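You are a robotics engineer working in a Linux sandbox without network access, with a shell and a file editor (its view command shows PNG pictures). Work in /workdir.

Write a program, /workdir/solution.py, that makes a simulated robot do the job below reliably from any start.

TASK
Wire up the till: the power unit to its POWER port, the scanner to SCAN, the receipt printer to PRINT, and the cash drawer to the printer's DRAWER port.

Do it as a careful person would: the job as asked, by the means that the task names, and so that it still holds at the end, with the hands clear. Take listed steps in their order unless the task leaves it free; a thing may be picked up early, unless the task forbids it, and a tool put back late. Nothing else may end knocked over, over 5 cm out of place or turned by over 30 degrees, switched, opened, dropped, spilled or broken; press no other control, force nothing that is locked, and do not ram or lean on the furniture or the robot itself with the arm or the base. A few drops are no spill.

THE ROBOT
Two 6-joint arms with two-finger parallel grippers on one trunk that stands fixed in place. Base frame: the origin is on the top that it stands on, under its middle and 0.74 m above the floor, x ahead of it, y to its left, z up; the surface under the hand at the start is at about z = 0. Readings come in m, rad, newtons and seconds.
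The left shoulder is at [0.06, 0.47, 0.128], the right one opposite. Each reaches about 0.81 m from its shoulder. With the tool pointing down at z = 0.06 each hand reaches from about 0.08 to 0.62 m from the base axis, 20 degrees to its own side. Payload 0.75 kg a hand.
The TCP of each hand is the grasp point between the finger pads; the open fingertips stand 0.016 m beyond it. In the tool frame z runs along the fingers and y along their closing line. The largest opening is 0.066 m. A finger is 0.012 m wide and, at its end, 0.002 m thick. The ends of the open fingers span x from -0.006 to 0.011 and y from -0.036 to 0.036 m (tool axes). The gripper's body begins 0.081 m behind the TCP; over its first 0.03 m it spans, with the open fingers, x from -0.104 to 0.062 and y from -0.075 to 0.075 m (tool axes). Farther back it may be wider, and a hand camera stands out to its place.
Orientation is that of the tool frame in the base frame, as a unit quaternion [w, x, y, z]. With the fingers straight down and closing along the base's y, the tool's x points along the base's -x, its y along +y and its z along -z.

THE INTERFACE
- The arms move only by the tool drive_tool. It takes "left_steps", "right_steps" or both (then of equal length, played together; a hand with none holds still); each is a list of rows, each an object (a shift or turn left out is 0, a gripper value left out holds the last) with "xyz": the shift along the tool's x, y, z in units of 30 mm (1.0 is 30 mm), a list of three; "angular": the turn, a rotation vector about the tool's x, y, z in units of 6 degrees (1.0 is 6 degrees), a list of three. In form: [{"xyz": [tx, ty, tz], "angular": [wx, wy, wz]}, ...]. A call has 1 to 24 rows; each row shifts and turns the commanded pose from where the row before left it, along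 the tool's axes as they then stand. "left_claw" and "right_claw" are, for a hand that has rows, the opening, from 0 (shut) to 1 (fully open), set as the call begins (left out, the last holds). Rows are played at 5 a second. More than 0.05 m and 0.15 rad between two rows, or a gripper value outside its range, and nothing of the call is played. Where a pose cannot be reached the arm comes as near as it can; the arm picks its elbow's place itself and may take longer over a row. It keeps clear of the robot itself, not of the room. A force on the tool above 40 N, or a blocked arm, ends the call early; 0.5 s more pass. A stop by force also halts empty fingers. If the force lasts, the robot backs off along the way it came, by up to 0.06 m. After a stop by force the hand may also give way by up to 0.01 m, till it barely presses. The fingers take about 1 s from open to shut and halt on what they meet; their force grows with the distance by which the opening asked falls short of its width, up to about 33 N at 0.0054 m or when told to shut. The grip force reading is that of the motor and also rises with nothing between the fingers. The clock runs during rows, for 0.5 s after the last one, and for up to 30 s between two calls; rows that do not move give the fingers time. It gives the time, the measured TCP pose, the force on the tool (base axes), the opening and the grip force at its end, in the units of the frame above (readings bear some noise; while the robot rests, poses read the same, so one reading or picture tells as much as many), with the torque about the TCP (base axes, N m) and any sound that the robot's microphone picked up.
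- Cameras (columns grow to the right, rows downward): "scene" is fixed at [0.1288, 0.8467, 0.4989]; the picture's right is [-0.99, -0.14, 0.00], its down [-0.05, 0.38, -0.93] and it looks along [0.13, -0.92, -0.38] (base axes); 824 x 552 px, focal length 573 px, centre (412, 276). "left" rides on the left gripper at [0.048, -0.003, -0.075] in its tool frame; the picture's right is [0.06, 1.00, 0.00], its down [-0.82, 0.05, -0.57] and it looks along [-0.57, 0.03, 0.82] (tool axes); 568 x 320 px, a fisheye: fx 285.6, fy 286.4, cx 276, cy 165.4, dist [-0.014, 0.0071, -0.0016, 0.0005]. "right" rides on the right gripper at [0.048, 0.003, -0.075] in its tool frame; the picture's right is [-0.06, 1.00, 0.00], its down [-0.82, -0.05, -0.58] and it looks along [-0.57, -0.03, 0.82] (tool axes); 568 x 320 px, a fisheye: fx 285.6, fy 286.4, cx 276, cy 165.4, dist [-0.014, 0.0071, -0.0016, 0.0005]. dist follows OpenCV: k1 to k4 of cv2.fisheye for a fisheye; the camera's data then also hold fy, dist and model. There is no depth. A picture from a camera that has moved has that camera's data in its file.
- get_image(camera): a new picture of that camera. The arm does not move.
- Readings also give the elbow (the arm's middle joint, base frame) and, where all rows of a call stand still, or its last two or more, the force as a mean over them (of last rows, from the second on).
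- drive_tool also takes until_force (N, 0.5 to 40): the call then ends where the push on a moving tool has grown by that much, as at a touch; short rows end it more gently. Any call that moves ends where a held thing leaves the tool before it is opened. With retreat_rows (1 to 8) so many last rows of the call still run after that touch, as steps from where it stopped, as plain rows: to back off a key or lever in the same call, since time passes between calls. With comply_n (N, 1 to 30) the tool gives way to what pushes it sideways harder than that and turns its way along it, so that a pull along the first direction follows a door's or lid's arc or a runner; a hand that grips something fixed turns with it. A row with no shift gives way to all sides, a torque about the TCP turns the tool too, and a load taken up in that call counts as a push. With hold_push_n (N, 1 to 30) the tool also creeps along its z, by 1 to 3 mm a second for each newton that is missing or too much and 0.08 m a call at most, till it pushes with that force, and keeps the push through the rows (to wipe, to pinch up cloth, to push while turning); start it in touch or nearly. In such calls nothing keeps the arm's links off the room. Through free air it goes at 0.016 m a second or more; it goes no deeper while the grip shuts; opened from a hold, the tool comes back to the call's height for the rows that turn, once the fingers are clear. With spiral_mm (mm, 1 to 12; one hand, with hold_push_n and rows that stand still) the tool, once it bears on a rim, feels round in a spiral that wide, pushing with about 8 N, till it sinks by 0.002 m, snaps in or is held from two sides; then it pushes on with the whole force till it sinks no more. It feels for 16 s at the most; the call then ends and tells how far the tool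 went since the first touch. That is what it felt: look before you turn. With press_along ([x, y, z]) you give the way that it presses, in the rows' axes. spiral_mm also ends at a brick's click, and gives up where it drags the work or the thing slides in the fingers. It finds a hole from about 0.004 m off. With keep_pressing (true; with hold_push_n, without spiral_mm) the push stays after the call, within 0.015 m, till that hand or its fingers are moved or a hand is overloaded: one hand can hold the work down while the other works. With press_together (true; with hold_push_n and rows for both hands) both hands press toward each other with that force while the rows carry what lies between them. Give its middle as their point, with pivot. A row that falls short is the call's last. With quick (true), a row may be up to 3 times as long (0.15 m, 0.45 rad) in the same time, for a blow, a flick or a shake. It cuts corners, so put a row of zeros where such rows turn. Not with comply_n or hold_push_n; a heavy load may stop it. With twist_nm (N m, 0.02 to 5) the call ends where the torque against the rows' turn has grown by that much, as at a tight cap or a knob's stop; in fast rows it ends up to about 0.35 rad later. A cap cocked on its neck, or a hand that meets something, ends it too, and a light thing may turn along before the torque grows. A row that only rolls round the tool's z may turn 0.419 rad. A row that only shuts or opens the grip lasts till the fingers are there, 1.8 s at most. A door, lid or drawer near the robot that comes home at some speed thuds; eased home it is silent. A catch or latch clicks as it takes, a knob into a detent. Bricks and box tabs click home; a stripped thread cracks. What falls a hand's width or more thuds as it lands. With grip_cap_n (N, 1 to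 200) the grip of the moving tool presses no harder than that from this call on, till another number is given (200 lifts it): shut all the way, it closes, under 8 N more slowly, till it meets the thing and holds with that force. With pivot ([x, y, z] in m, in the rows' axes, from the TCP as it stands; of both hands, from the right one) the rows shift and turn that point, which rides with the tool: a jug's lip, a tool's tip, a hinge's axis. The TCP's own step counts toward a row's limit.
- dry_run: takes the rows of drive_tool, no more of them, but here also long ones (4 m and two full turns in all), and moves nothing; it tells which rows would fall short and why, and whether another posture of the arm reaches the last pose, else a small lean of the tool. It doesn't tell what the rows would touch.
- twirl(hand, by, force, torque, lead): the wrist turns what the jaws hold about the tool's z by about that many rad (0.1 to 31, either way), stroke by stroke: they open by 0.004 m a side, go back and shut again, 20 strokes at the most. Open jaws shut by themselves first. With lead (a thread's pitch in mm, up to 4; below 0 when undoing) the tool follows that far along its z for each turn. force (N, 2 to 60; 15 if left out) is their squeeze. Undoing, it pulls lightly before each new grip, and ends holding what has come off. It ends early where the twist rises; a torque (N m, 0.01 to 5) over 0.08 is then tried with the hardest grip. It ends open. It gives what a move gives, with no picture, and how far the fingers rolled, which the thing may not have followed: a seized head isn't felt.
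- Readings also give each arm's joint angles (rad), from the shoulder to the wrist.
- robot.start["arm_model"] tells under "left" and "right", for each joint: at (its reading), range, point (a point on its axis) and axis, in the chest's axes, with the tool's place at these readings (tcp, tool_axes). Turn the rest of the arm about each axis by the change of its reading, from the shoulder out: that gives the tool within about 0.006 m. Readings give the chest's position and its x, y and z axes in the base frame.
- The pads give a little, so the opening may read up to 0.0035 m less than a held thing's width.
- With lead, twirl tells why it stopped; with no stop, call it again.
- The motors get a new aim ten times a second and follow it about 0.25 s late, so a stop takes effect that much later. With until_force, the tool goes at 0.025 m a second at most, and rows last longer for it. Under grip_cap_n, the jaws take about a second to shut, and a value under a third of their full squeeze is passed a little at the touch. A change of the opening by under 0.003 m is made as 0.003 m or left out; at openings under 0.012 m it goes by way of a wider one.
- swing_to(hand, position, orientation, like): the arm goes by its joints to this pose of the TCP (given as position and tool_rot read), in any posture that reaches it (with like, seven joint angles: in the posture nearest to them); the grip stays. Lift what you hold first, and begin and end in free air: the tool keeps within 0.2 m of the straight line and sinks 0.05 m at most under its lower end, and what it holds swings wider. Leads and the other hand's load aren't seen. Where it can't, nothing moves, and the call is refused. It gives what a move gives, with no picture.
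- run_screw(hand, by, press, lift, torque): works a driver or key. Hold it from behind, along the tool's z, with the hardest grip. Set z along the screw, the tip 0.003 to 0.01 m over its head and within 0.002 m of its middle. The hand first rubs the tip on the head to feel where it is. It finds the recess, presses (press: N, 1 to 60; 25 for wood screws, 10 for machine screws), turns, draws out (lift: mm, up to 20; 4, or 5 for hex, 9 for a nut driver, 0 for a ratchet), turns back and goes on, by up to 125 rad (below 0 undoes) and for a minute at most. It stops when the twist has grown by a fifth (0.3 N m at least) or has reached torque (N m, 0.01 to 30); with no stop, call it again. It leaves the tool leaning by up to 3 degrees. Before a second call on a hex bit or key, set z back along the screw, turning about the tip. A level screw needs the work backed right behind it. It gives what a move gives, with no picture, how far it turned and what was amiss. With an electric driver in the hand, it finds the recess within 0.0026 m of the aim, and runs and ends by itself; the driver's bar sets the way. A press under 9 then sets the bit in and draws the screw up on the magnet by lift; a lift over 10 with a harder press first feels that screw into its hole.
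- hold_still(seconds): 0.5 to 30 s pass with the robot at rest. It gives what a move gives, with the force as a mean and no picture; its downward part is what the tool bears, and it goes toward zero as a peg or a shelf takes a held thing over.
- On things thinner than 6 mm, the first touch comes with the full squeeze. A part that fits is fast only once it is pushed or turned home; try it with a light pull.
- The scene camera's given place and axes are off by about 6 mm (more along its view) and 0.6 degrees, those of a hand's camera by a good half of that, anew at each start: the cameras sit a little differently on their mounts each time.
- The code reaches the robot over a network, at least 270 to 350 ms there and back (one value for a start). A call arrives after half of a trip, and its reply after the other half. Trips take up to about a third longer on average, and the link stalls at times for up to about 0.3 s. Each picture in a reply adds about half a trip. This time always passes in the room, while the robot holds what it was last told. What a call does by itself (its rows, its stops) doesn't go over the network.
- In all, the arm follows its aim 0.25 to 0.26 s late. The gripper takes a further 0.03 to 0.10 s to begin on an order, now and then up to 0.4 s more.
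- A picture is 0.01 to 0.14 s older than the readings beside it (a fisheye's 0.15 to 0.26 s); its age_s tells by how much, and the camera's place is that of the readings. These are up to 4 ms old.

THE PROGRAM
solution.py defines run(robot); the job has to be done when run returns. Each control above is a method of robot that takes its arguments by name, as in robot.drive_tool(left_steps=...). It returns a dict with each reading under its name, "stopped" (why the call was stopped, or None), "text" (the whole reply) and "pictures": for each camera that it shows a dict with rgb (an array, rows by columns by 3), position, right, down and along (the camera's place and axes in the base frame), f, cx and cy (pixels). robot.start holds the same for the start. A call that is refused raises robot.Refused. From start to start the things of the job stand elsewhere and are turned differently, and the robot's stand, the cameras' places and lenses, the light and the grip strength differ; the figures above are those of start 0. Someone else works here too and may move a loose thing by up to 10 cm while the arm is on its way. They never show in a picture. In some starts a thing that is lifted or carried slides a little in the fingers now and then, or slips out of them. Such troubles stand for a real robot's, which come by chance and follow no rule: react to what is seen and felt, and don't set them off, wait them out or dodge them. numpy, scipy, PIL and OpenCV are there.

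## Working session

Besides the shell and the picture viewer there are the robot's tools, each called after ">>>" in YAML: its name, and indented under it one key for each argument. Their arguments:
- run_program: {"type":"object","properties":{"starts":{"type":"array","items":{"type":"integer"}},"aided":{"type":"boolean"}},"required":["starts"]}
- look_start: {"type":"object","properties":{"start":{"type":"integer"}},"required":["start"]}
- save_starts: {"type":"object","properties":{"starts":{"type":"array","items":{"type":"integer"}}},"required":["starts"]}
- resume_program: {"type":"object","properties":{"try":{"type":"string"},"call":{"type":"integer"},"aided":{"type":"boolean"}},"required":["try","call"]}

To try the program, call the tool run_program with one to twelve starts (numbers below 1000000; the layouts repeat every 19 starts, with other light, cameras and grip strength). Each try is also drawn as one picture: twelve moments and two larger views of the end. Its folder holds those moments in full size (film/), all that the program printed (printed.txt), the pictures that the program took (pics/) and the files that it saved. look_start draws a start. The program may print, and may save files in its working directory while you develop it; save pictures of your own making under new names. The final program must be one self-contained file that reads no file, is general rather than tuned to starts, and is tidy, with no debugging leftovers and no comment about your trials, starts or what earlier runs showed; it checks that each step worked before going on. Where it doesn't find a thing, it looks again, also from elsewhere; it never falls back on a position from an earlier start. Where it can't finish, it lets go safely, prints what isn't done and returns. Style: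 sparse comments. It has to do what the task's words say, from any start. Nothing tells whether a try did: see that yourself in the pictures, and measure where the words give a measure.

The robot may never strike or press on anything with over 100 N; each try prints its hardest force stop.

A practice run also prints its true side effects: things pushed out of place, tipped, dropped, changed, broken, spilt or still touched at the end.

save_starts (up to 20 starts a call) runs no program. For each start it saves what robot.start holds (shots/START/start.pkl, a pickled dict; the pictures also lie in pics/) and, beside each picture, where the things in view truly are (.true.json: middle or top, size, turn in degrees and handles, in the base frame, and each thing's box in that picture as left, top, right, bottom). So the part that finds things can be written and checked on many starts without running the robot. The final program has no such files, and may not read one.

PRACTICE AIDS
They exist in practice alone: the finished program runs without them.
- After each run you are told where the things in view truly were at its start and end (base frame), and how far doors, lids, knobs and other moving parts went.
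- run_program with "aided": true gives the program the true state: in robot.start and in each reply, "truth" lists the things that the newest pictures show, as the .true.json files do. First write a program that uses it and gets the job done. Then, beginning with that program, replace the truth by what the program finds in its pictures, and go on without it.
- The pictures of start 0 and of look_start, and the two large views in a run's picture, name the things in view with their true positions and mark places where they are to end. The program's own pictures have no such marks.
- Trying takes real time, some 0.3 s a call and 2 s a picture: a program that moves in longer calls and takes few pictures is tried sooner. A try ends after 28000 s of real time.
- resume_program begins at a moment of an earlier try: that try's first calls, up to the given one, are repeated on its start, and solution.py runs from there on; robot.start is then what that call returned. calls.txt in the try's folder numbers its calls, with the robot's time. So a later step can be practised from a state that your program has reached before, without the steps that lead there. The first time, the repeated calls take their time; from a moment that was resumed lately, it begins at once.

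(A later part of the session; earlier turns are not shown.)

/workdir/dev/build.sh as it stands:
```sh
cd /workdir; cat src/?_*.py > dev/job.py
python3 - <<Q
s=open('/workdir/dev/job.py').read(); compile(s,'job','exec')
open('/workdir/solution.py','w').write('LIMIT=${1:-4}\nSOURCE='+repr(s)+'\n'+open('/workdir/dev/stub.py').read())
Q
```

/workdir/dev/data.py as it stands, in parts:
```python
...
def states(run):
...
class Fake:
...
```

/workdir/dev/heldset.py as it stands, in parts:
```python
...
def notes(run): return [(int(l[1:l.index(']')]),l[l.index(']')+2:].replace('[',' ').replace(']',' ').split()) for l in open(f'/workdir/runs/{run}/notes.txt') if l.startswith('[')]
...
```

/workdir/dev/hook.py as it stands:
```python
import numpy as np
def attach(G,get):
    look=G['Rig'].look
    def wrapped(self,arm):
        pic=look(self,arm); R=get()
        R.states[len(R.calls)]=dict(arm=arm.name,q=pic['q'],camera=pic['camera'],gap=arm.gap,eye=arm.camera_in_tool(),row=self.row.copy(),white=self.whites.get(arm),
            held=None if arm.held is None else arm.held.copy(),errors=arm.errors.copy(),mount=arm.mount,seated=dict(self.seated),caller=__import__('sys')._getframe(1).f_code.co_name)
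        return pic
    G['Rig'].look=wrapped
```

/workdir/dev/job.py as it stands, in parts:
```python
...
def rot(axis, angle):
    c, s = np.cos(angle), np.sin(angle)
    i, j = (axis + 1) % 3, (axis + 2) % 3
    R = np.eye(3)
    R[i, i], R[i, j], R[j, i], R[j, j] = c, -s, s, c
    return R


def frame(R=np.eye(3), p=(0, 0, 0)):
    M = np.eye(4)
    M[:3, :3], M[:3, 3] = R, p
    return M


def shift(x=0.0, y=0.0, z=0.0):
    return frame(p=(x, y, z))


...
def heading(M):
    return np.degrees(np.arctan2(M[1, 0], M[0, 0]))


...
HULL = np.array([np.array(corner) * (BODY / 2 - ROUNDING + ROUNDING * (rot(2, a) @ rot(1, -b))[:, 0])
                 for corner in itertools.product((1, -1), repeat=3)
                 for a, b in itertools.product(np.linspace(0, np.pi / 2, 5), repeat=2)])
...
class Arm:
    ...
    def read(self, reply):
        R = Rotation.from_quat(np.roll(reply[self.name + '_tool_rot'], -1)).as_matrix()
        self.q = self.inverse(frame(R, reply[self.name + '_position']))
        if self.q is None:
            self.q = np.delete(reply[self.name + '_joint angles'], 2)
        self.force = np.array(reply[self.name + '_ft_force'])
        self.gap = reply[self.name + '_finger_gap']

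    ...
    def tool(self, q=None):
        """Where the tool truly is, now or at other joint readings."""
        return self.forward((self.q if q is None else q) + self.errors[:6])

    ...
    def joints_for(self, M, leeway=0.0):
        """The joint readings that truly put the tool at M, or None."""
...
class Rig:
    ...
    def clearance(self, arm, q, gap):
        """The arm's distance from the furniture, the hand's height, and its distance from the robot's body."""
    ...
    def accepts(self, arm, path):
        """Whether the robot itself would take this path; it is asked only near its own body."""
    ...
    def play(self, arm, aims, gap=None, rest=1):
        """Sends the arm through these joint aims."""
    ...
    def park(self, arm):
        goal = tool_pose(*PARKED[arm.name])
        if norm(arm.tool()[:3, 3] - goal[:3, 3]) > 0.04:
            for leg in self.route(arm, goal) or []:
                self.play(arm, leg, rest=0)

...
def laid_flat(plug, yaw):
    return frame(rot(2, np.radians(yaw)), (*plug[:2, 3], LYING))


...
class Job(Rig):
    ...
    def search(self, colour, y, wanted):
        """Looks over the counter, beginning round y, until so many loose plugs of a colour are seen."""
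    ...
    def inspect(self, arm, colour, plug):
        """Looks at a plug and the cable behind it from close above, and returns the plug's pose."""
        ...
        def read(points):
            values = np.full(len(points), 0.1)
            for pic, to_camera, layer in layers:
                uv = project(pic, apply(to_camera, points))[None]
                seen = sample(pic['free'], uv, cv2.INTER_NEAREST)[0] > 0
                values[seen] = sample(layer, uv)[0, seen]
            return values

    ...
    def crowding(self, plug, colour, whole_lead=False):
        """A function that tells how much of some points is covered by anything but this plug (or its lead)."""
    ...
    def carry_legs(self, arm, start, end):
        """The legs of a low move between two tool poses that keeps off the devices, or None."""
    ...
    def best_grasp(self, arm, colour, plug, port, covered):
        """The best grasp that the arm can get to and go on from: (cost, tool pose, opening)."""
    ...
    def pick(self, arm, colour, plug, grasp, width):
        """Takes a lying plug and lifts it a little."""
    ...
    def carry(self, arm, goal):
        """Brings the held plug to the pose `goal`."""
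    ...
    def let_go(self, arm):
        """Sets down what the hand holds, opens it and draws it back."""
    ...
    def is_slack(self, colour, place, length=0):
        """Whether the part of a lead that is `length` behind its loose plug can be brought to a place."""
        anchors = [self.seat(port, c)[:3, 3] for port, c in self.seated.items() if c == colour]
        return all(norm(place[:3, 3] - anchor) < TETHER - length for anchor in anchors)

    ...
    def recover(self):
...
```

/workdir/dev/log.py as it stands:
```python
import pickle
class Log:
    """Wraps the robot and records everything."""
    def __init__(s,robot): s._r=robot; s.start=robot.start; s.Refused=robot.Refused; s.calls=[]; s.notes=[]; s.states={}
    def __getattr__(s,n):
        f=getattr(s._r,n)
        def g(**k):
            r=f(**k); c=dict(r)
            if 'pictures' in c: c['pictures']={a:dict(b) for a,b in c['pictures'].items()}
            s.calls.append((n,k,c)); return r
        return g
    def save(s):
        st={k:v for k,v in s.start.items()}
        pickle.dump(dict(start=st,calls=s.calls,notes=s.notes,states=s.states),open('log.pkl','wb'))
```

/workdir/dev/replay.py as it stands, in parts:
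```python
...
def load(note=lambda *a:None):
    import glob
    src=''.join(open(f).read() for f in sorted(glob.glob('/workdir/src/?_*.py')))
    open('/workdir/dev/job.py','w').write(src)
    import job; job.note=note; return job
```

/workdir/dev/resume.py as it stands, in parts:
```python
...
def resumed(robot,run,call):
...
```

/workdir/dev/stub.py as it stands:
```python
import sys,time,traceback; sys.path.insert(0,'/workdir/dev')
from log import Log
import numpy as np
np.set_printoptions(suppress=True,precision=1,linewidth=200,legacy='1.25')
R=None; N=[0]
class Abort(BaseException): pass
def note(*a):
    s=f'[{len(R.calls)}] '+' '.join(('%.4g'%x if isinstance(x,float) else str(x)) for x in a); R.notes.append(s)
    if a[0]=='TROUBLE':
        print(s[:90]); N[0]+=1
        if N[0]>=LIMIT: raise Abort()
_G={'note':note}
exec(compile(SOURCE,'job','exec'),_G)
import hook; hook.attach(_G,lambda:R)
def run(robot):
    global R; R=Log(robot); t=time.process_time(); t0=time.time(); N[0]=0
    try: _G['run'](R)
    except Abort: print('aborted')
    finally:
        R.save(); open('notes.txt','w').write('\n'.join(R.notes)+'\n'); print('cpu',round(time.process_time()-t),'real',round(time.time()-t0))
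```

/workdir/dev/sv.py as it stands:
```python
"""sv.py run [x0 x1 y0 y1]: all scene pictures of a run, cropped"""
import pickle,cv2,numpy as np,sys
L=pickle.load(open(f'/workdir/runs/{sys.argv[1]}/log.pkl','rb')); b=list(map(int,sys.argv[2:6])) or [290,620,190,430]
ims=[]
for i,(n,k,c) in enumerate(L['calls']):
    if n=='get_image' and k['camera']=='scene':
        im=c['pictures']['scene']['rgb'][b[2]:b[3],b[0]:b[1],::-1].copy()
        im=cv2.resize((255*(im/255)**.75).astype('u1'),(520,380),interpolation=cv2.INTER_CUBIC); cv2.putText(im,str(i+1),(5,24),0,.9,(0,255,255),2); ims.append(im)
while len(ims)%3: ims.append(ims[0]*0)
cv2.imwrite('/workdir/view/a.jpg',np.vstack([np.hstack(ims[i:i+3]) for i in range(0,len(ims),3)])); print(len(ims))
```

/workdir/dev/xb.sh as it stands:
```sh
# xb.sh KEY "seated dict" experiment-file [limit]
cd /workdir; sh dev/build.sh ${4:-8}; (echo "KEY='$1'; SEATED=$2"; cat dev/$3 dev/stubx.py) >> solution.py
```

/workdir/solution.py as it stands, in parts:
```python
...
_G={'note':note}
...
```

```bash
cd /workdir/dev; cat > stubr2.py <<'EOF'
# resumed experiment on a logged run
def run(robot):
    global R
    import resume,data,pickle
    name,call=RESUME
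    R=Log(robot); N[0]=0
    old=resume.resumed(robot,name,call); job=_G['Job'](data.Fake(data.states(name)['start'])); job.robot=R
    job.row,job.seated=old.row,dict(old.seated)
    for a,b in zip(job.arms,old.arms):
        a.__dict__.update(b.__dict__); a.held=None
        if b in old.whites: job.whites[a]=old.whites[b]
    try: experiment(job,_G)
    except Abort: print('aborted')
    finally: R.save(); open('notes.txt','w').write('\n'.join(R.notes)+'\n')
EOF
cat > rx.sh <<'EOF'
# rx.sh EXPFILE "python settings" ; resume point is found from the start's pictures
cd /workdir; sh dev/build.sh ${3:-8}; (echo "$2"; cat dev/$1 dev/stubr2.py) >> solution.py
EOF
cat > x8.py <<'EOF'
import itertools
def scene(job): job.robot.get_image(camera='scene')
def over_roll(job,arm,colour,far,side,L,H):
    plug=arm.tool()@arm.held; spots=[]
    for x,y,h in itertools.product(np.arange(.15,job.row[0,3]-.06,.03),np.arange(-.36,.37,.03),range(-120,121,15)):
        d=np.array([x,y])-far; bearing=np.degrees(np.arctan2(d[1],d[0])); spot=laid_flat(shift(x,y),h)
        if job.is_slack(colour,spot) and norm(d)<.42:
            spots.append((10*abs(norm(d)-.41)+5*norm((x,y)-plug[:2,3])+abs((h-bearing+180)%360-180)/40,spot))
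    way=np.vstack([np.linspace(a,b,8) for a,b in (((0.02,0),(H,0.5)),((H,0.5),(H,L)),((H,L),(0.025,0.95)))])
    for cost,spot in sorted(spots,key=lambda s:s[0]):
        path=[]
        for z,a in way:
            q=arm.joints_for(shift(z=z)@spot@frame(rot(0,side*a))@inv(arm.held))
            if q is None: break
            path.append(q)
        if len(path)<len(way) or abs(np.diff(path,axis=0)).max()>0.6: continue
        if all(np.all(job.clearance(arm,q,.027)>(.035,.004,.03)) for q in path) and job.accepts(arm,path) and job.carry_legs(arm,arm.tool(arm.aim),shift(z=0.02)@spot@inv(arm.held)):
            print('SPOT',round(cost,1),(spot[:2,3]*1000).round(),round(heading(spot)),'side',side); job.carry(arm,shift(z=0.02)@spot)
            job.play(arm,path[:16],rest=3); scene(job); job.play(arm,path[16:]); break
    else: print('no spot',side)
    job.let_go(arm)
def experiment(job,G):
    globals().update({k:G[k] for k in 'shift laid_flat heading frame rot inv apply HULL grasp_pose norm Trouble'.split()})
    colour,near,far=WHAT; near=np.array(near); far=np.array(far)
    for side,L,H in PLAN+[(0,0,0)]:
        try:
            ends=job.search(colour,near[1],1 if colour in job.seated.values() else 2)
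            plug=min(ends,key=lambda M:norm(M[:2,3]-near)); arm=getattr(job,ARM)
            plug=job.inspect(arm,colour,plug)
            cost,grasp,width=job.best_grasp(arm,colour,plug,None,job.crowding(plug,colour))
            job.pick(arm,colour,plug,grasp,width); job.tried=[]
            print('GRAB',(plug[:2,3]*1000).round(),round(heading(plug)),'FLAT' if arm.gap>0.015 else 'SIDE',arm.gap)
            if arm.gap>0.015 or not side: job.let_go(arm); break
            over_roll(job,arm,colour,far,side,L,H); near=arm.tool()[:2,3]; job.park(arm); scene(job)
        except Trouble as t: print('trouble',t); job.recover()
EOF
sh rx.sh x8.py "RESUME=('047_start208',146); WHAT='blue',(.28,.3),(.314,-.095); ARM='left'; PLAN=[(1,1.85,.13),(-1,1.85,.13),(1,1.85,.2),(-1,1.85,.2)]"; sed -n 144,147p ../runs/047_start208/calls.txt
```

```text
144 264.7 s drive_tool
145 268.2 s drive_tool
146 268.5 s get_image
147 273.1 s drive_tool
```

>>> resume_program:
  try: "047_start208"
  call: 146

```text
start 208: the program ran to its end; ended at 412 s after 76 calls; force stops 0; side effects: none; picture: runs/048_start208/film.png
truly, at the start (base frame, m): red lead middle [0.306, 0.09, 0.004]; red plug middle [0.287, 0.311, 0.008], turned -6.0 degrees; red plug middle [0.354, -0.129, 0.008], turned -176.0 degrees; yellow lead middle [0.361, -0.259, 0.003]; yellow plug middle [0.358, -0.033, 0.008], turned 1.0 degrees; yellow plug middle [0.364, -0.485, 0.008], turned -179.0 degrees; blue lead middle [0.324, 0.097, 0.003]; blue plug middle [0.347, 0.317, 0.008], turned 0.0 degrees; blue plug middle [0.31, -0.124, 0.008], turned -171.0 degrees; black lead middle [0.321, -0.13, 0.004]; black plug middle [0.346, 0.093, 0.008], turned -6.0 degrees; black plug middle [0.295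, -0.353, 0.008], turned 172.0 degrees
truly, at the end (base frame, m): red lead middle [0.264, 0.255, 0.012]; red plug middle [0.367, 0.385, 0.032], turned -90.0 degrees; red plug middle [0.367, 0.145, 0.032], turned -90.0 degrees; yellow lead middle [0.361, -0.259, 0.003]; yellow plug middle [0.358, -0.033, 0.008], turned 1.0 degrees; yellow plug middle [0.364, -0.485, 0.008], turned -179.0 degrees; blue lead middle [0.247, 0.15, 0.011]; blue plug middle [0.186, 0.3, 0.008], turned 124.0 degrees; blue plug middle [0.302, -0.038, 0.009], turned -127.0 degrees; black lead middle [0.31, -0.022, 0.007]; black plug middle [0.25, 0.189, 0.01], turned 25.0 degrees; black plug middle [0.314, -0.244, 0.008], turned 176.0 degrees; front fence middle [0.338, 0.594, 0.029], turned 0.0 degrees; price ticket middle [0.213, 0.66, 0.03], turned -90.0 degrees; price ticket middle [0.263, 0.66, 0.03], turned -90.0 degrees; fittings block middle [0.338, 0.642, 0.01], turned -90.0 degrees
GRAB [281. 303.] 66 SIDE 0.0139
SPOT 2.9 [300. 300.] -15 side 1
GRAB [303. 307.] -13 SIDE 0.0139
SPOT 4.5 [240. 210.] -15 side -1
GRAB [190. 300.] 34 FLAT 0.0158
```

```bash
cd /workdir/dev; python3 sv.py 048_start208 250 700 170 500; cp ../view/a.jpg ../view/b.jpg; python3 - <<'EOF'
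import pickle
L=pickle.load(open('/workdir/runs/048_start208/log.pkl','rb'))
print([i+1 for i,c in enumerate(L['calls']) if c[0]=='get_image' and c[1]['camera']!='scene'])
EOF
cat ../runs/048_start208/notes.txt | cut -c1-120
```

```text
6
[2, 4, 6, 9, 29, 31, 33, 36, 55, 57, 59, 61, 68]
[9] hover [ 0.3 -0.   0.4 -9.1  2.4 -1.2] 0.85
[12] descent [-0.1 -0.3  0. ] [ 0.5 -1.   1.7]
[13] gap 0.0139
[36] hover [  0.6  -0.1   0.5   4.4 -12.3   2.1] 0.85
[39] descent [ 0.4  0.1 -0.6] [-0.4 -0.7  3.2]
[40] gap 0.0139
[68] hover [  0.3  -0.    0.1  16.7 -11.6  -6.1] 1
[71] descent [ 1.5  0.2 -1. ] [-0.5 -0.8  1.8]
[72] gap 0.0158
```

View /workdir/view/b.jpg

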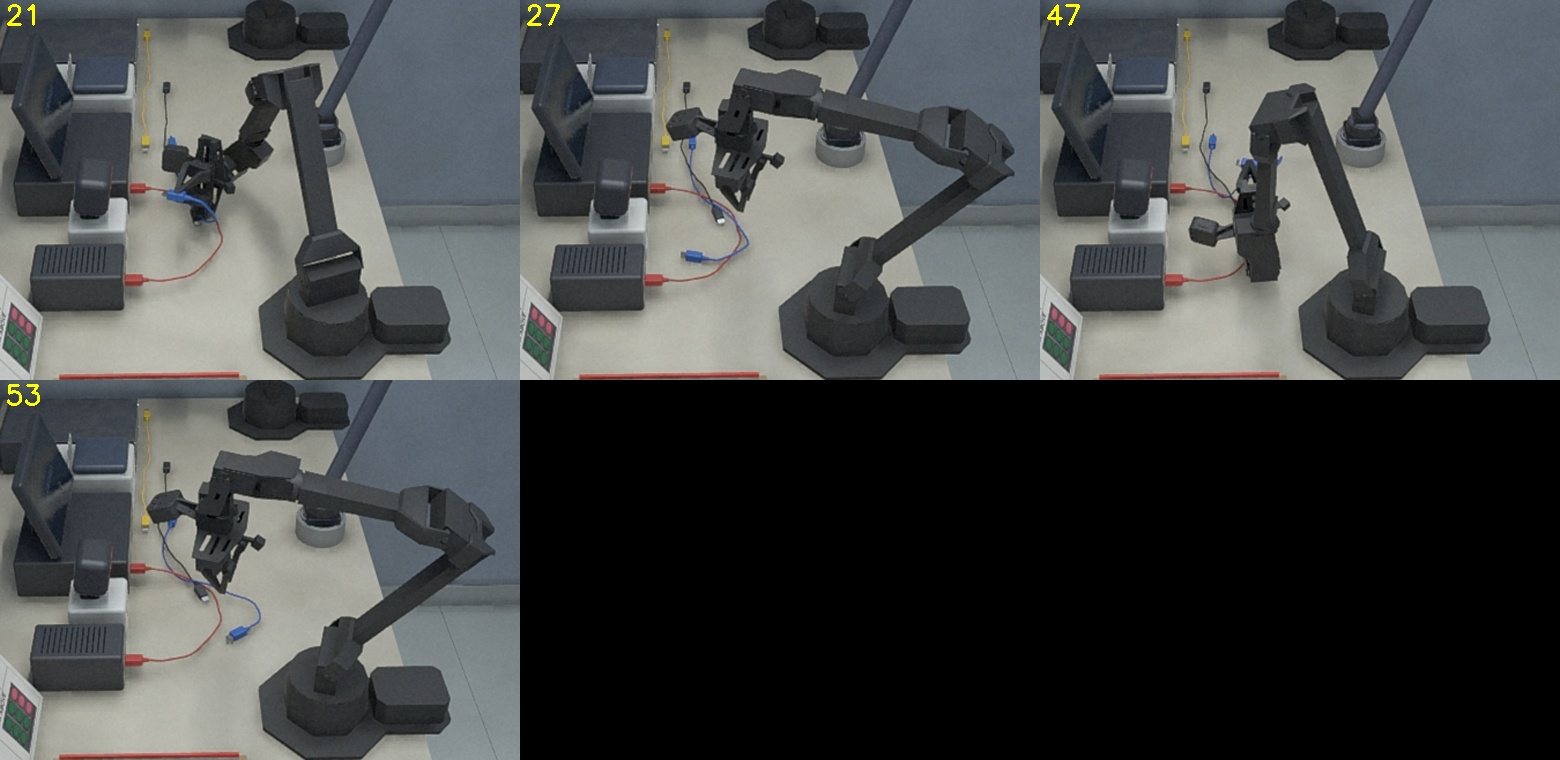

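```bash
cd /workdir/dev; sh rx.sh x8.py "RESUME=('035_start146',121); WHAT='red',(.137,.039),(.367,.385); ARM='left'; PLAN=[(1,1.85,.13),(-1,1.85,.13),(1,1.85,.2),(-1,1.85,.2)]"
```

```text
(no output)
```

>>> resume_program:
  try: "035_start146"
  call: 121

```text
start 146: the program ran to its end; ended at 346 s after 56 calls; force stops 0; side effects: none; picture: runs/049_start146/film.png
truly, at the start (base frame, m): red lead middle [0.326, 0.162, 0.004]; red plug middle [0.35, 0.386, 0.008], turned -8.0 degrees; red plug middle [0.3, -0.061, 0.011], turned 171.0 degrees; yellow lead middle [0.264, -0.127, 0.004]; yellow plug middle [0.304, 0.095, 0.008], turned -15.0 degrees; yellow plug middle [0.252, -0.352, 0.008], turned -179.0 degrees; blue lead middle [0.283, 0.094, 0.003]; blue plug middle [0.257, 0.316, 0.008], turned 7.0 degrees; blue plug middle [0.313, -0.128, 0.008], turned -174.0 degrees; black lead middle [0.269, -0.159, 0.004]; black plug middle [0.245, 0.064, 0.008], turned 6.0 degrees; black plug middle [0.301, -0.38, 0.008], turned -173.0 degrees
truly, at the end (base frame, m): red lead middle [0.218, 0.252, 0.009]; red plug middle [0.367, 0.385, 0.032], turned -90.0 degrees; red plug middle [0.163, 0.045, 0.008], turned 172.0 degrees; yellow lead middle [0.261, -0.127, 0.003]; yellow plug middle [0.282, 0.098, 0.008], turned -4.0 degrees; yellow plug middle [0.252, -0.352, 0.008], turned -179.0 degrees; blue lead middle [0.281, 0.093, 0.003]; blue plug middle [0.258, 0.315, 0.008], turned 6.0 degrees; blue plug middle [0.313, -0.128, 0.008], turned -174.0 degrees; black lead middle [0.269, -0.159, 0.004]; black plug middle [0.245, 0.064, 0.008], turned 6.0 degrees; black plug middle [0.301, -0.38, 0.008], turned -172.0 degrees
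GRAB [137.  39.] -80 SIDE 0.0139
SPOT 0.9 [150.  90.] -120 side 1
GRAB [164.  41.] -97 FLAT 0.0158
```

```bash
cd /workdir/dev; sh rx.sh x8.py "RESUME=('047_start208',390); WHAT='black',(.312,-.256),(.367,.005); ARM='right'; PLAN=[(1,1.85,.13),(-1,1.85,.13),(1,1.85,.2),(-1,1.85,.2)]"
```

```text
(no output)
```

>>> resume_program:
  try: "047_start208"
  call: 390

```text
start 208: the program ran to its end; ended at 940 s after 92 calls; force stops 0; side effects: none; picture: runs/050_start208/film.png
truly, at the start (base frame, m): red lead middle [0.306, 0.09, 0.004]; red plug middle [0.287, 0.311, 0.008], turned -6.0 degrees; red plug middle [0.354, -0.129, 0.008], turned -176.0 degrees; yellow lead middle [0.361, -0.259, 0.003]; yellow plug middle [0.358, -0.033, 0.008], turned 1.0 degrees; yellow plug middle [0.364, -0.485, 0.008], turned -179.0 degrees; blue lead middle [0.324, 0.097, 0.003]; blue plug middle [0.347, 0.317, 0.008], turned 0.0 degrees; blue plug middle [0.31, -0.124, 0.008], turned -171.0 degrees; black lead middle [0.321, -0.13, 0.004]; black plug middle [0.346, 0.093, 0.008], turned -6.0 degrees; black plug middle [0.295, -0.353, 0.008], turned 172.0 degrees
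truly, at the end (base frame, m): red lead middle [0.265, 0.253, 0.013]; red plug middle [0.367, 0.385, 0.032], turned -90.0 degrees; red plug middle [0.367, 0.144, 0.032], turned -88.0 degrees; yellow lead middle [0.361, -0.259, 0.003]; yellow plug middle [0.365, -0.033, 0.008], turned -4.0 degrees; yellow plug middle [0.364, -0.485, 0.008], turned -179.0 degrees; blue lead middle [0.316, 0.074, 0.017]; blue plug middle [0.212, 0.031, 0.009], turned 154.0 degrees; blue plug middle [0.282, 0.029, 0.008], turned 151.0 degrees; black lead middle [0.258, 0.018, 0.033]; black plug middle [0.366, 0.006, 0.032], turned -93.0 degrees; black plug middle [0.223, 0.113, 0.008], turned -68.0 degrees; front fence middle [0.338, 0.594, 0.029], turned 0.0 degrees; price ticket middle [0.213, 0.66, 0.03], turned -90.0 degrees; price ticket middle [0.263, 0.66, 0.03], turned -90.0 degrees; lane divider middle [0.368, 0.642, 0.038], turned -90.0 degrees
GRAB [ 312. -256.] -100 SIDE 0.0139
SPOT 5.8 [150. 150.] 60 side 1
GRAB [161. 139.] 28 SIDE 0.0139
SPOT 3.2 [240. 150.] 105 side -1
GRAB [229. 115.] 34 FLAT 0.0158
```

```bash
cd /workdir/dev; grep -E "options" ../runs/033_start123/notes.txt | sed -n 5,7p | cut -c1-200; sh rx.sh x8.py "RESUME=('033_start123',251); WHAT='black',(.214,.109),(.25,-.25); ARM='right'; PLAN=[(1,1.85,.13),(-1,1.85,.13),(1,1.85,.2),(-1,1.85,.2)]"
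```

```text
[186] options [(11.5, 'l', [0.214, 0.105], 98, 'PRINT'), (11.9, 'r', [0.214, 0.105], 98, 'PRINT'), (20.0, 'l', [0.276, -0.342], -80, 'PRINTER'), (9.7, 'r', [0.276, -0.342], -80, 'PRINTER')]
[224] options [(13.0, 'l', [0.212, 0.154], 118, 'PRINT'), (13.6, 'r', [0.212, 0.154], 118, 'PRINT')]
[245] options [(8.2, 'l', [0.215, 0.111], 116, 'PRINT'), (5.6, 'r', [0.215, 0.111], 116, 'PRINT')]
```

>>> resume_program:
  try: "033_start123"
  call: 251

```text
start 123: the program ran to its end; ended at 762 s after 147 calls; force stops 0; side effects: none; picture: runs/051_start123/film.png
truly, at the start (base frame, m): red lead middle [0.244, 0.197, 0.003]; red plug middle [0.206, 0.418, 0.008], turned 10.0 degrees; red plug middle [0.282, -0.024, 0.008], turned -170.0 degrees; yellow lead middle [0.235, -0.209, 0.003]; yellow plug middle [0.187, 0.011, 0.008], turned 18.0 degrees; yellow plug middle [0.258, -0.434, 0.008], turned -178.0 degrees; blue lead middle [0.242, 0.012, 0.003]; blue plug middle [0.218, 0.235, 0.008], turned 5.0 degrees; blue plug middle [0.267, -0.211, 0.008], turned -173.0 degrees; black lead middle [0.241, -0.117, 0.003]; black plug middle [0.21, 0.105, 0.008], turned 8.0 degrees; black plug middle [0.273, -0.338, 0.008], turned -170.0 degrees
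truly, at the end (base frame, m): red lead middle [0.214, 0.257, 0.012]; red plug middle [0.317, 0.385, 0.032], turned -90.0 degrees; red plug middle [0.316, 0.145, 0.032], turned -90.0 degrees; yellow lead middle [0.233, -0.209, 0.003]; yellow plug middle [0.186, 0.011, 0.008], turned 10.0 degrees; yellow plug middle [0.258, -0.434, 0.008], turned -178.0 degrees; blue lead middle [0.245, 0.119, 0.018]; blue plug middle [0.317, 0.27, 0.032], turned -90.0 degrees; blue plug middle [0.315, 0.074, 0.032], turned -88.0 degrees; black lead middle [0.241, 0.027, 0.014]; black plug middle [0.21, 0.2, 0.015], turned 125.0 degrees; black plug middle [0.317, -0.102, 0.032], turned -91.0 degrees; front fence middle [0.288, 0.594, 0.029], turned 0.0 degrees; lane divider middle [0.318, 0.642, 0.038], turned -90.0 degrees; price ticket middle [0.213, 0.66, 0.03], turned -90.0 degrees; price ticket middle [0.163, 0.66, 0.03], turned -90.0 degrees
GRAB [214. 109.] 118 SIDE 0.0139
no spot 1
GRAB [214. 112.] 119 SIDE 0.0139
SPOT 1.3 [180.  90.] 120 side -1
GRAB [177. 101.] 162 SIDE 0.0139
SPOT 1.6 [150. 120.] 60 side 1
GRAB [124. 113.] 126 SIDE 0.0139
SPOT 0.8 [210. 150.] 105 side -1
GRAB [213. 206.] 107 SIDE 0.0139
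```

```bash
cd /workdir/dev; python3 sv.py 051_start123 250 700 170 500
```

```text
9
```

View /workdir/view/a.jpg

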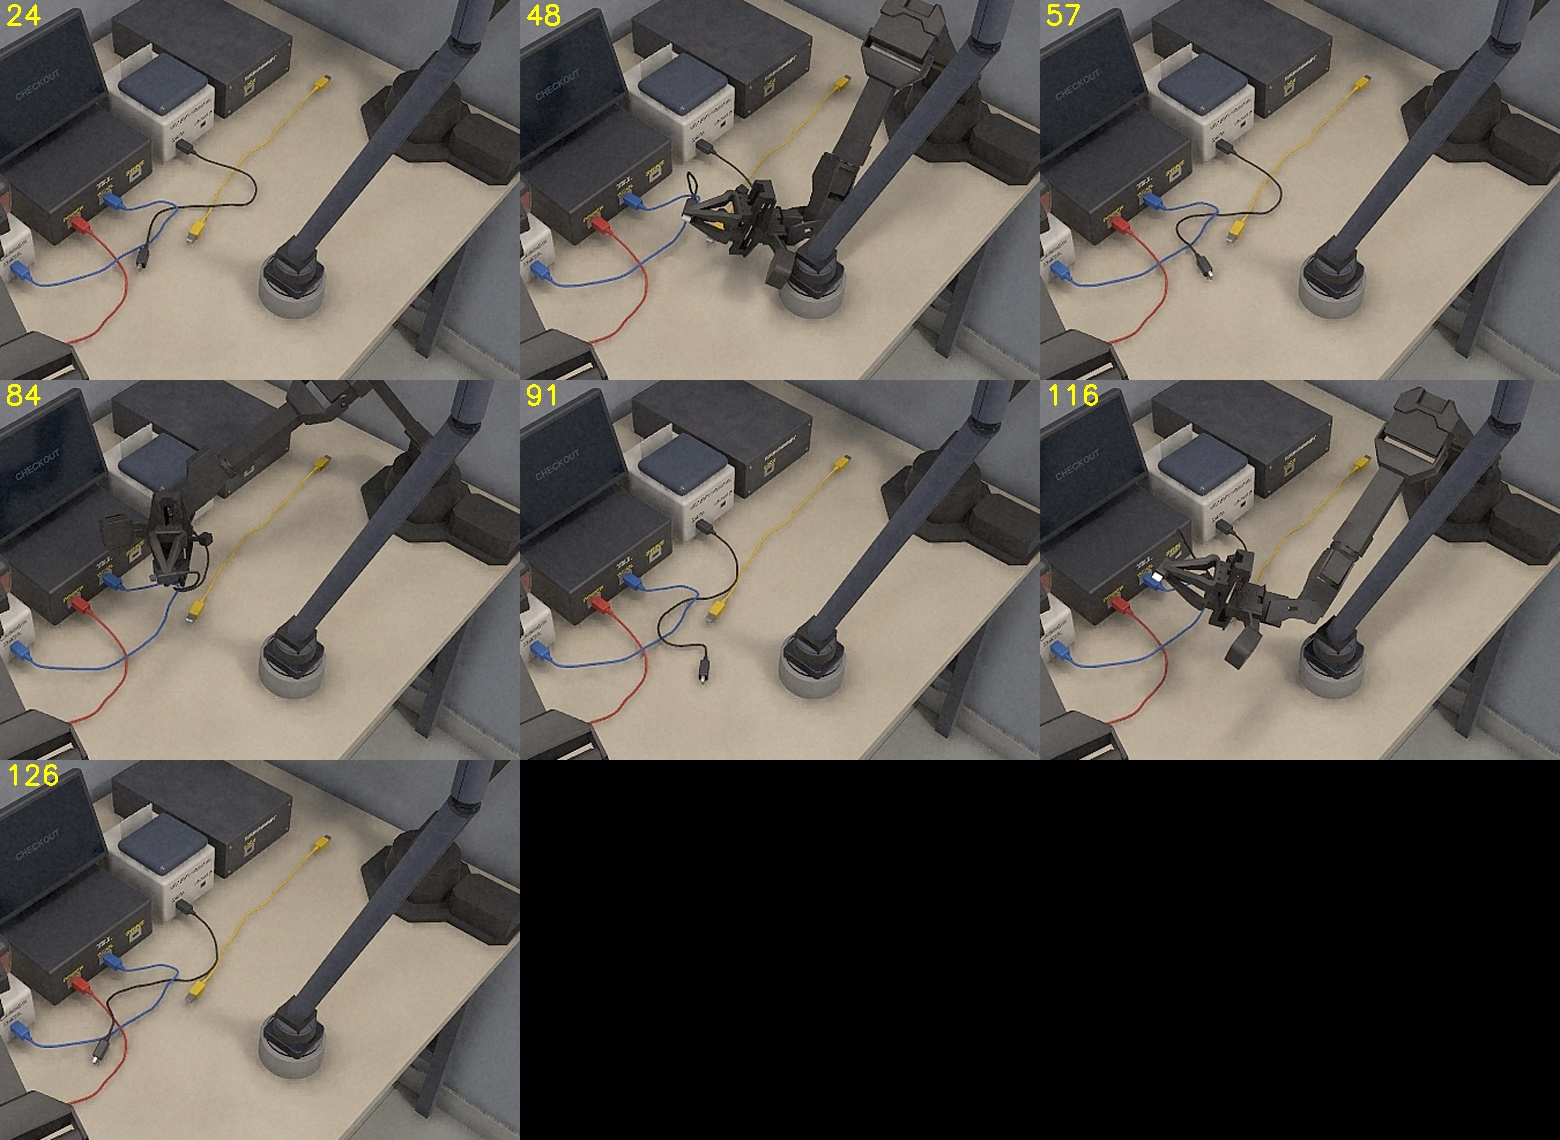

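```bash
cd /workdir/dev; python3 - <<'EOF'
s=open('x8.py').read()
s=s.replace("way=np.vstack([np.linspace(a,b,8) for a,b in (((0.02,0),(H,0.5)),((H,0.5),(H,L)),((H,L),(0.025,0.95)))])",
 "K=[(-.03,.02,0),(-.1,H,.5),(-.1,H,L),(-.035,.03,1.),(0,.022,.95)]; way=np.vstack([np.linspace(a,b,8) for a,b in zip(K,K[1:])])")
s=s.replace("for z,a in way:","for b,z,a in way:").replace("shift(z=z)@spot@frame","spot@shift(b,0,z)@frame").replace("shift(z=0.02)@spot","spot@shift(-.03,0,.02)")
open('x9.py','w').write(s)
EOF
sh rx.sh x9.py "RESUME=('033_start123',251); WHAT='black',(.214,.109),(.317,-.102); ARM='right'; PLAN=[(-1,1.85,.13),(1,1.85,.13),(-1,1.85,.13),(1,1.85,.13)]"
```

```text
(no output)
```

>>> resume_program:
  try: "033_start123"
  call: 251

```text
start 123: the program ran to its end; ended at 775 s after 152 calls; force stops 0; side effects: none; picture: runs/052_start123/film.png
truly, at the start (base frame, m): red lead middle [0.244, 0.197, 0.003]; red plug middle [0.206, 0.418, 0.008], turned 10.0 degrees; red plug middle [0.282, -0.024, 0.008], turned -170.0 degrees; yellow lead middle [0.235, -0.209, 0.003]; yellow plug middle [0.187, 0.011, 0.008], turned 18.0 degrees; yellow plug middle [0.258, -0.434, 0.008], turned -178.0 degrees; blue lead middle [0.242, 0.012, 0.003]; blue plug middle [0.218, 0.235, 0.008], turned 5.0 degrees; blue plug middle [0.267, -0.211, 0.008], turned -173.0 degrees; black lead middle [0.241, -0.117, 0.003]; black plug middle [0.21, 0.105, 0.008], turned 8.0 degrees; black plug middle [0.273, -0.338, 0.008], turned -170.0 degrees
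truly, at the end (base frame, m): red lead middle [0.214, 0.257, 0.012]; red plug middle [0.317, 0.385, 0.032], turned -90.0 degrees; red plug middle [0.316, 0.145, 0.032], turned -90.0 degrees; yellow lead middle [0.227, -0.204, 0.003]; yellow plug middle [0.18, 0.017, 0.008], turned 8.0 degrees; yellow plug middle [0.258, -0.428, 0.008], turned -177.0 degrees; blue lead middle [0.24, 0.122, 0.018]; blue plug middle [0.317, 0.27, 0.032], turned -90.0 degrees; blue plug middle [0.315, 0.075, 0.032], turned -90.0 degrees; black lead middle [0.204, 0.027, 0.01]; black plug middle [0.11, 0.185, 0.009], turned 97.0 degrees; black plug middle [0.317, -0.102, 0.032], turned -91.0 degrees; front fence middle [0.288, 0.594, 0.029], turned 0.0 degrees; lane divider middle [0.318, 0.642, 0.038], turned -90.0 degrees; price ticket middle [0.213, 0.66, 0.03], turned -90.0 degrees; price ticket middle [0.163, 0.66, 0.03], turned -90.0 degrees
GRAB [214. 110.] 118 SIDE 0.0139
SPOT 1.3 [150. 180.] 120 side -1
GRAB [161. 184.] 124 SIDE 0.0139
SPOT 2.1 [150. 210.] 60 side 1
GRAB [117. 186.] 102 SIDE 0.0139
SPOT 1.0 [150. 180.] 120 side -1
GRAB [156. 185.] 121 SIDE 0.0139
SPOT 2.1 [150. 210.] 60 side 1
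GRAB [111. 188.] 106 SIDE 0.0139
```

```bash
cd /workdir/dev; python3 sv.py 052_start123 250 700 170 500
```

```text
9
```

View /workdir/view/a.jpg

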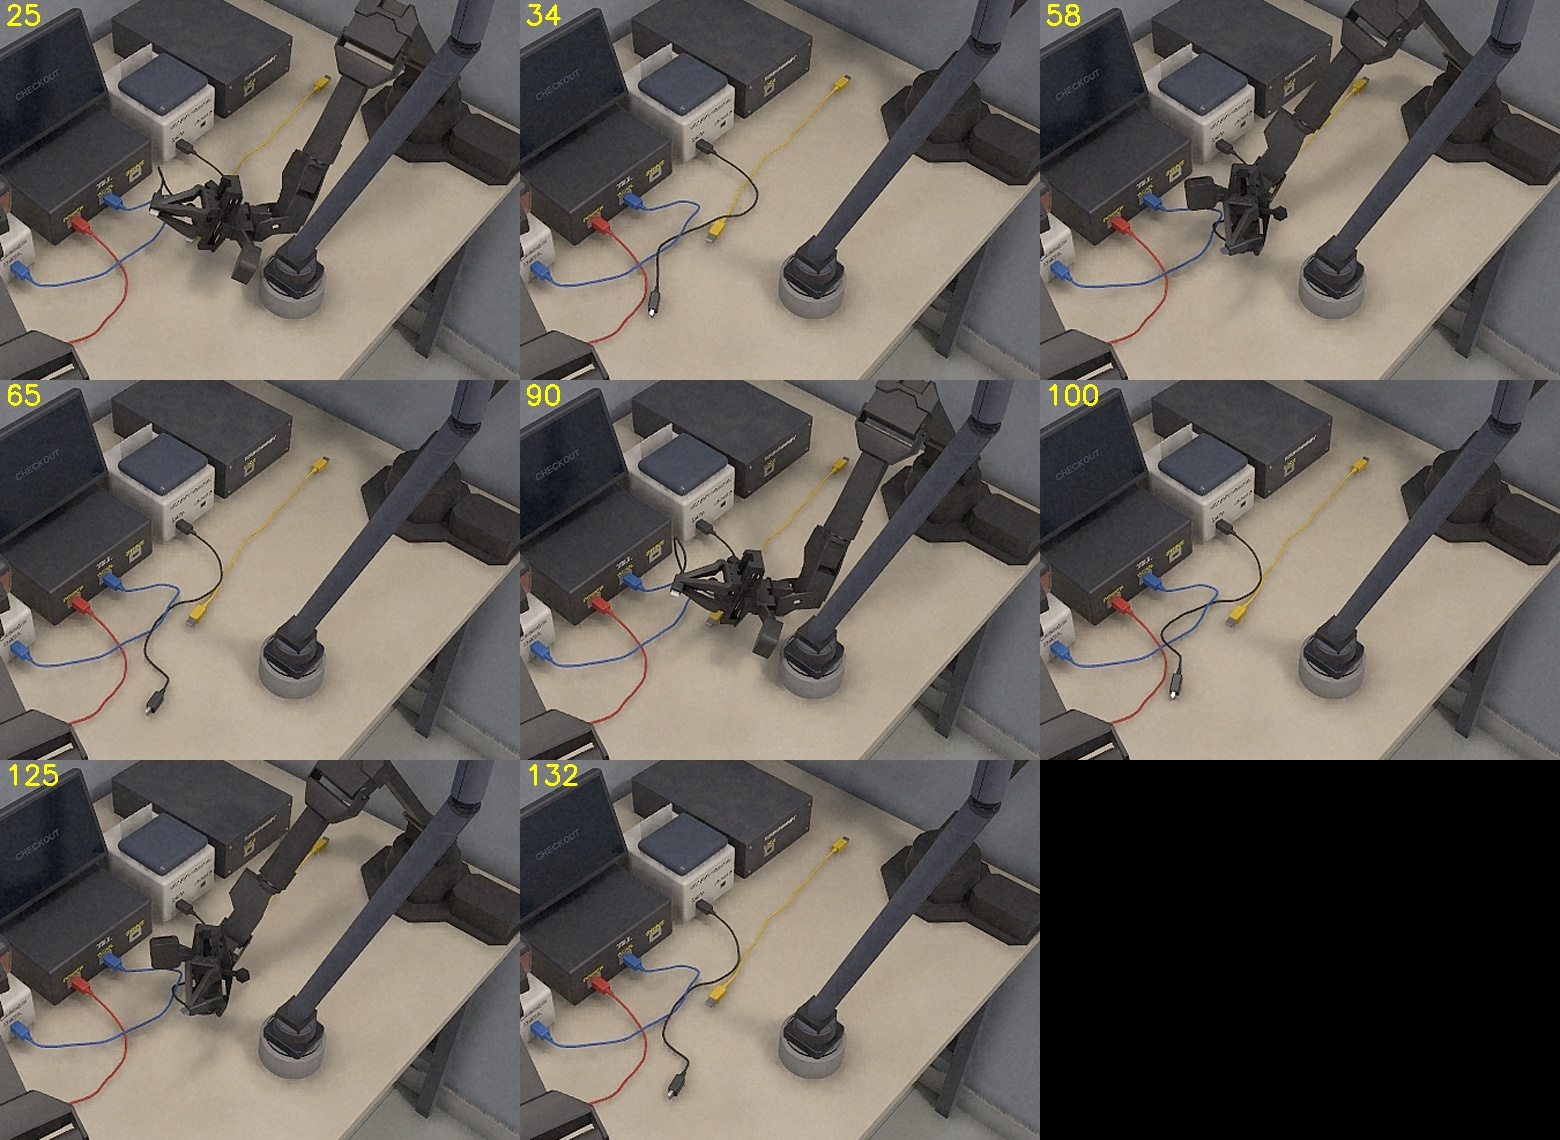

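```bash
cd /workdir/dev; cat > holds.py <<'EOF'
import glob,re,numpy as np
num=lambda s:[float(x) for x in re.findall(r'-?\d+\.?\d*(?:e-?\d+)?',s)]
for f in sorted(glob.glob('../runs/0[234]*_start*/notes.txt')):
    run=f.split('/')[2]
    if 35<int(run[:3])<47 or int(run[:3])>47 or int(run[:3])<28: continue
    L=open(f).read().split('\n'); g=None
    gaps=[num(' '.join(l.split(' ')[2:]))[2] for l in L if l.split(' ')[1:2]==['hold'] and len(l.split(' '))>4]
    for i,l in enumerate(L):
        w=l.split(' ')
        if len(w)<2: continue
        if w[1]=='grasp': g=(w[2],w[3],num(' '.join(w[5:]).replace('inf','99')))
        if w[1]=='hold' and g:
            v=num(' '.join(w[2:]))
            if len(v)>2 and .016<v[2]<.0185:
                ev=[]
                for m in L[i+1:]:
                    u=m.split(' ')
                    if len(u)>1 and u[1]=='options': break
                    if len(u)>1 and u[1]=='TROUBLE': ev.append('T:'+' '.join(u[2:7]))
                    if len(u)>1 and u[1]=='press' and u[2]=='0': ev.append('p')
                print(run,w[0],g[0],g[1],'skew %d tilt/lean'%(g[2][5]-g[2][3]),g[2][6:],'hold',v,'median',np.median(gaps),ev)
EOF
python3 holds.py | cut -c1-190
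```

```text
031_start104 [251] black PRINT skew -24 tilt/lean [32.0, 8.0] hold [30.0, 0.3302, 0.0161, 0.002055] median 0.0158 ['T:the fingers do not hold']
031_start104 [294] black PRINTER skew 0 tilt/lean [32.0, 16.0] hold [12.0, 0.05431, 0.0164, 0.002359] median 0.0158 ['p', 'p']
031_start104 [409] yellow LOCK skew 0 tilt/lean [32.0, 8.0] hold [34.0, 0.0, 0.0161, 0.00174] median 0.0158 ['p']
031_start107 [306] yellow LOCK skew 11 tilt/lean [32.0, 16.0] hold [8.0, 0.0, 0.0175, 0.0] median 0.0158 ['T:the fingers do not hold']
031_start107 [326] yellow LOCK skew 0 tilt/lean [24.0, 16.0] hold [-6.0, 0.0, 0.0175, 0.0] median 0.0158 ['T:the fingers do not hold']
031_start110 [197] black PRINTER skew 0 tilt/lean [32.0, 8.0] hold [38.0, 0.001031, 0.0162, 0.002349] median 0.0157 ['T:the fingers do not hold']
031_start136 [143] blue SCANNER skew 0 tilt/lean [32.0, 0.0] hold [30.0, 0.0, 0.0168, 0.00433] median 0.01585 ['T:the fingers do not hold']
031_start136 [171] blue SCANNER skew 0 tilt/lean [32.0, 0.0] hold [29.0, 0.0, 0.0165, 0.001685] median 0.01585 ['T:the fingers do not hold']
031_start94 [86] red POWER skew 0 tilt/lean [24.0, 0.0] hold [25.0, 0.0, 0.0165, 0.0007206] median 0.0159 ['T:the fingers do not hold']
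031_start96 [49] red OUT skew -12 tilt/lean [40.0, -8.0] hold [31.0, 0.0, 0.0161, 0.0008473] median 0.0158 ['p']
031_start96 [240] black PRINT skew 0 tilt/lean [32.0, -8.0] hold [34.0, 0.0, 0.0161, 0.000295] median 0.0158 ['p']
031_start97 [196] black PRINTER skew 0 tilt/lean [24.0, 8.0] hold [33.0, 0.2054, 0.0163, 0.0007077] median 0.0159 ['T:the fingers do not hold']
031_start97 [230] black PRINTER skew 0 tilt/lean [32.0, 16.0] hold [11.0, 0.03798, 0.0166, 0.002539] median 0.0159 ['T:the fingers do not hold']
032_start108 [47] red OUT skew 0 tilt/lean [32.0, -16.0] hold [2.0, 0.0, 0.0163, 0.0] median 0.016 ['T:the fingers do not hold']
032_start111 [84] red POWER skew 0 tilt/lean [32.0, 16.0] hold [-1.0, 0.0, 0.0165, 0.0] median 0.0159 ['T:the fingers do not hold']
032_start118 [207] black PRINTER skew 0 tilt/lean [32.0, -16.0] hold [34.0, 0.0, 0.0162, 0.001651] median 0.0158 ['T:the fingers do not hold']
032_start120 [359] yellow DRAWER skew 0 tilt/lean [32.0, 0.0] hold [33.0, 0.2723, 0.0164, 0.008619] median 0.0158 ['T:the fingers do not hold']
032_start155 [58] red OUT skew -24 tilt/lean [32.0, -16.0] hold [33.0, 0.0, 0.0162, 0.001144] median 0.0158 ['T:the fingers do not hold']
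032_start155 [83] red OUT skew 0 tilt/lean [32.0, -8.0] hold [34.0, 0.0, 0.0162, 0.003558] median 0.0158 ['p']
032_start155 [167] blue SCANNER skew 0 tilt/lean [32.0, 0.0] hold [32.0, 0.0, 0.0163, 0.00319] median 0.0158 ['T:the fingers do not hold']
032_start155 [195] blue SCANNER skew 11 tilt/lean [32.0, 0.0] hold [30.0, 0.0, 0.0168, 0.003139] median 0.0158 ['T:the fingers do not hold']
032_start155 [1040] black PRINTER skew 0 tilt/lean [32.0, -16.0] hold [36.0, 0.0, 0.0163, 0.001908] median 0.0158 ['p']
033_start123 [396] yellow LOCK skew 0 tilt/lean [32.0, 8.0] hold [32.0, 0.0, 0.0162, 0.001254] median 0.0158 ['T:the fingers do not hold']
033_start126 [313] yellow LOCK skew 0 tilt/lean [24.0, 16.0] hold [-5.0, 0.0008969, 0.0167, 0.0] median 0.0156 ['T:the fingers do not hold']
033_start127 [49] red OUT skew 0 tilt/lean [32.0, -16.0] hold [34.0, 0.0, 0.0161, 0.002224] median 0.0159 ['p']
033_start127 [84] red POWER skew 0 tilt/lean [32.0, 0.0] hold [28.0, 0.0, 0.0161, 0.003282] median 0.0159 ['p']
033_start128 [370] black PRINTER skew 0 tilt/lean [32.0, -8.0] hold [15.0, 0.0, 0.0163, 0.002643] median 0.0158 ['T:the fingers do not hold']
033_start193 [185] blue SCANNER skew 0 tilt/lean [32.0, 0.0] hold [6.0, 0.1018, 0.0162, 0.0] median 0.0157 ['T:the fingers do not hold']
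033_start231 [183] blue SCANNER skew 0 tilt/lean [32.0, 0.0] hold [36.0, 0.0, 0.0167, 0.001901] median 0.0158 ['T:the fingers do not hold']
033_start231 [235] blue SCANNER skew 0 tilt/lean [32.0, 8.0] hold [30.0, 0.0, 0.0161, 0.004508] median 0.0158 ['p']
035_start144 [120] red POWER skew 0 tilt/lean [32.0, 0.0] hold [36.0, 0.0, 0.0161, 0.0009819] median 0.0159 ['p']
035_start146 [47] red OUT skew 0 tilt/lean [32.0, -16.0] hold [40.0, 0.0, 0.0161, 0.001174] median 0.0158 ['p']
035_start146 [403] yellow LOCK skew 0 tilt/lean [32.0, 0.0] hold [32.0, 0.0, 0.0167, 0.0008704] median 0.0158 ['T:the fingers do not hold']
035_start151 [156] blue SCANNER skew -12 tilt/lean [32.0, -16.0] hold [40.0, 0.0, 0.0162, 0.002273] median 0.0158 ['T:the fingers do not hold']
035_start159 [286] yellow LOCK skew 0 tilt/lean [28.0, 8.0] hold [34.0, 0.0, 0.0161, 0.003299] median 0.0158 ['p']
035_start161 [337] black PRINTER skew 0 tilt/lean [32.0, 8.0] hold [14.0, 0.0, 0.0163, 0.0003214] median 0.0156 ['T:the fingers do not hold']
035_start165 [47] red OUT skew 0 tilt/lean [32.0, -16.0] hold [-1.0, 0.0, 0.0167, 0.0] median 0.0158 ['T:the fingers do not hold']
035_start170 [123] blue SCANNER skew 0 tilt/lean [32.0, -16.0] hold [37.0, 0.0, 0.0161, 0.0009193] median 0.0159 ['p']
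035_start180 [358] black PRINTER skew 0 tilt/lean [28.0, 8.0] hold [13.0, 0.0, 0.0165, 0.0009623] median 0.0157 ['T:the fingers do not hold']
035_start180 [440] yellow LOCK skew 0 tilt/lean [32.0, 8.0] hold [35.0, 0.0, 0.0162, 0.003407] median 0.0157 ['T:the fingers do not hold']
047_start145 [51] red OUT skew 0 tilt/lean [32.0, -8.0] hold [30.0, 0.0, 0.0161, 0.003507] median 0.0158 ['p']
047_start145 [303] yellow LOCK skew 0 tilt/lean [28.0, 16.0] hold [32.0, 0.0, 0.0161, 0.001383] median 0.0158 ['p']
047_start147 [244] black PRINTER skew 0 tilt/lean [32.0, -8.0] hold [22.0, 0.0, 0.0162, 0.003903] median 0.0159 ['T:the fingers do not hold']
047_start149 [83] red POWER skew 0 tilt/lean [32.0, 16.0] hold [13.0, 0.0, 0.0164, 0.002844] median 0.0158 ['T:the fingers do not hold']
047_start163 [47] red OUT skew -12 tilt/lean [32.0, -8.0] hold [32.0, 0.0, 0.0161, 0.002319] median 0.0159 ['p']
047_start177 [258] black PRINTER skew 0 tilt/lean [32.0, -8.0] hold [21.0, 0.0, 0.0162, 0.001043] median 0.0158 ['T:the fingers do not hold']
047_start208 [120] blue SCANNER skew 0 tilt/lean [32.0, -16.0] hold [38.0, 0.0, 0.0162, 0.001863] median 0.0139 ['T:the fingers do not hold']
```

```bash
cd /workdir/dev; (echo "WHAT='black',(.253,.063),(.335,-.282); ARM='left'; PLAN=[(1,1.85,.13),(-1,1.85,.13),(1,1.85,.13),(-1,1.85,.13)]"; cat x8.py) > x8b.py; sh xb.sh 189 "dict(OUT='red',POWER='red',SCANNER='blue',SCAN='blue')" x8b.py 20
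```

```text
(no output)
```

>>> resume_program:
  try: "036_start189"
  call: 237

```text
start 189: the program ran to its end; ended at 585 s after 68 calls; force stops 0; side effects: none; picture: runs/053_start189/film.png
truly, at the start (base frame, m): red lead middle [0.306, 0.09, 0.004]; red plug middle [0.287, 0.311, 0.008], turned -6.0 degrees; red plug middle [0.354, -0.129, 0.008], turned -176.0 degrees; yellow lead middle [0.361, -0.259, 0.003]; yellow plug middle [0.358, -0.033, 0.008], turned 1.0 degrees; yellow plug middle [0.364, -0.485, 0.008], turned -179.0 degrees; blue lead middle [0.324, 0.097, 0.003]; blue plug middle [0.347, 0.317, 0.008], turned 0.0 degrees; blue plug middle [0.31, -0.124, 0.008], turned -171.0 degrees; black lead middle [0.321, -0.13, 0.004]; black plug middle [0.346, 0.093, 0.008], turned -6.0 degrees; black plug middle [0.295, -0.353, 0.008], turned 172.0 degrees
truly, at the end (base frame, m): red lead middle [0.268, 0.248, 0.015]; red plug middle [0.366, 0.385, 0.032], turned -90.0 degrees; red plug middle [0.367, 0.145, 0.032], turned -89.0 degrees; yellow lead middle [0.361, -0.259, 0.003]; yellow plug middle [0.359, -0.033, 0.008], turned 0.0 degrees; yellow plug middle [0.364, -0.485, 0.008], turned -179.0 degrees; blue lead middle [0.256, 0.163, 0.014]; blue plug middle [0.367, 0.075, 0.032], turned -90.0 degrees; black lead middle [0.207, 0.017, 0.009]; black plug middle [0.134, 0.115, 0.011], turned 161.0 degrees; black plug middle [0.247, -0.195, 0.009], turned 173.0 degrees
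GRAB [254.  66.] 57 SIDE 0.0138
SPOT 3.7 [150.  90.] -120 side 1
GRAB [137. 112.] -109 FLAT 0.0211
```

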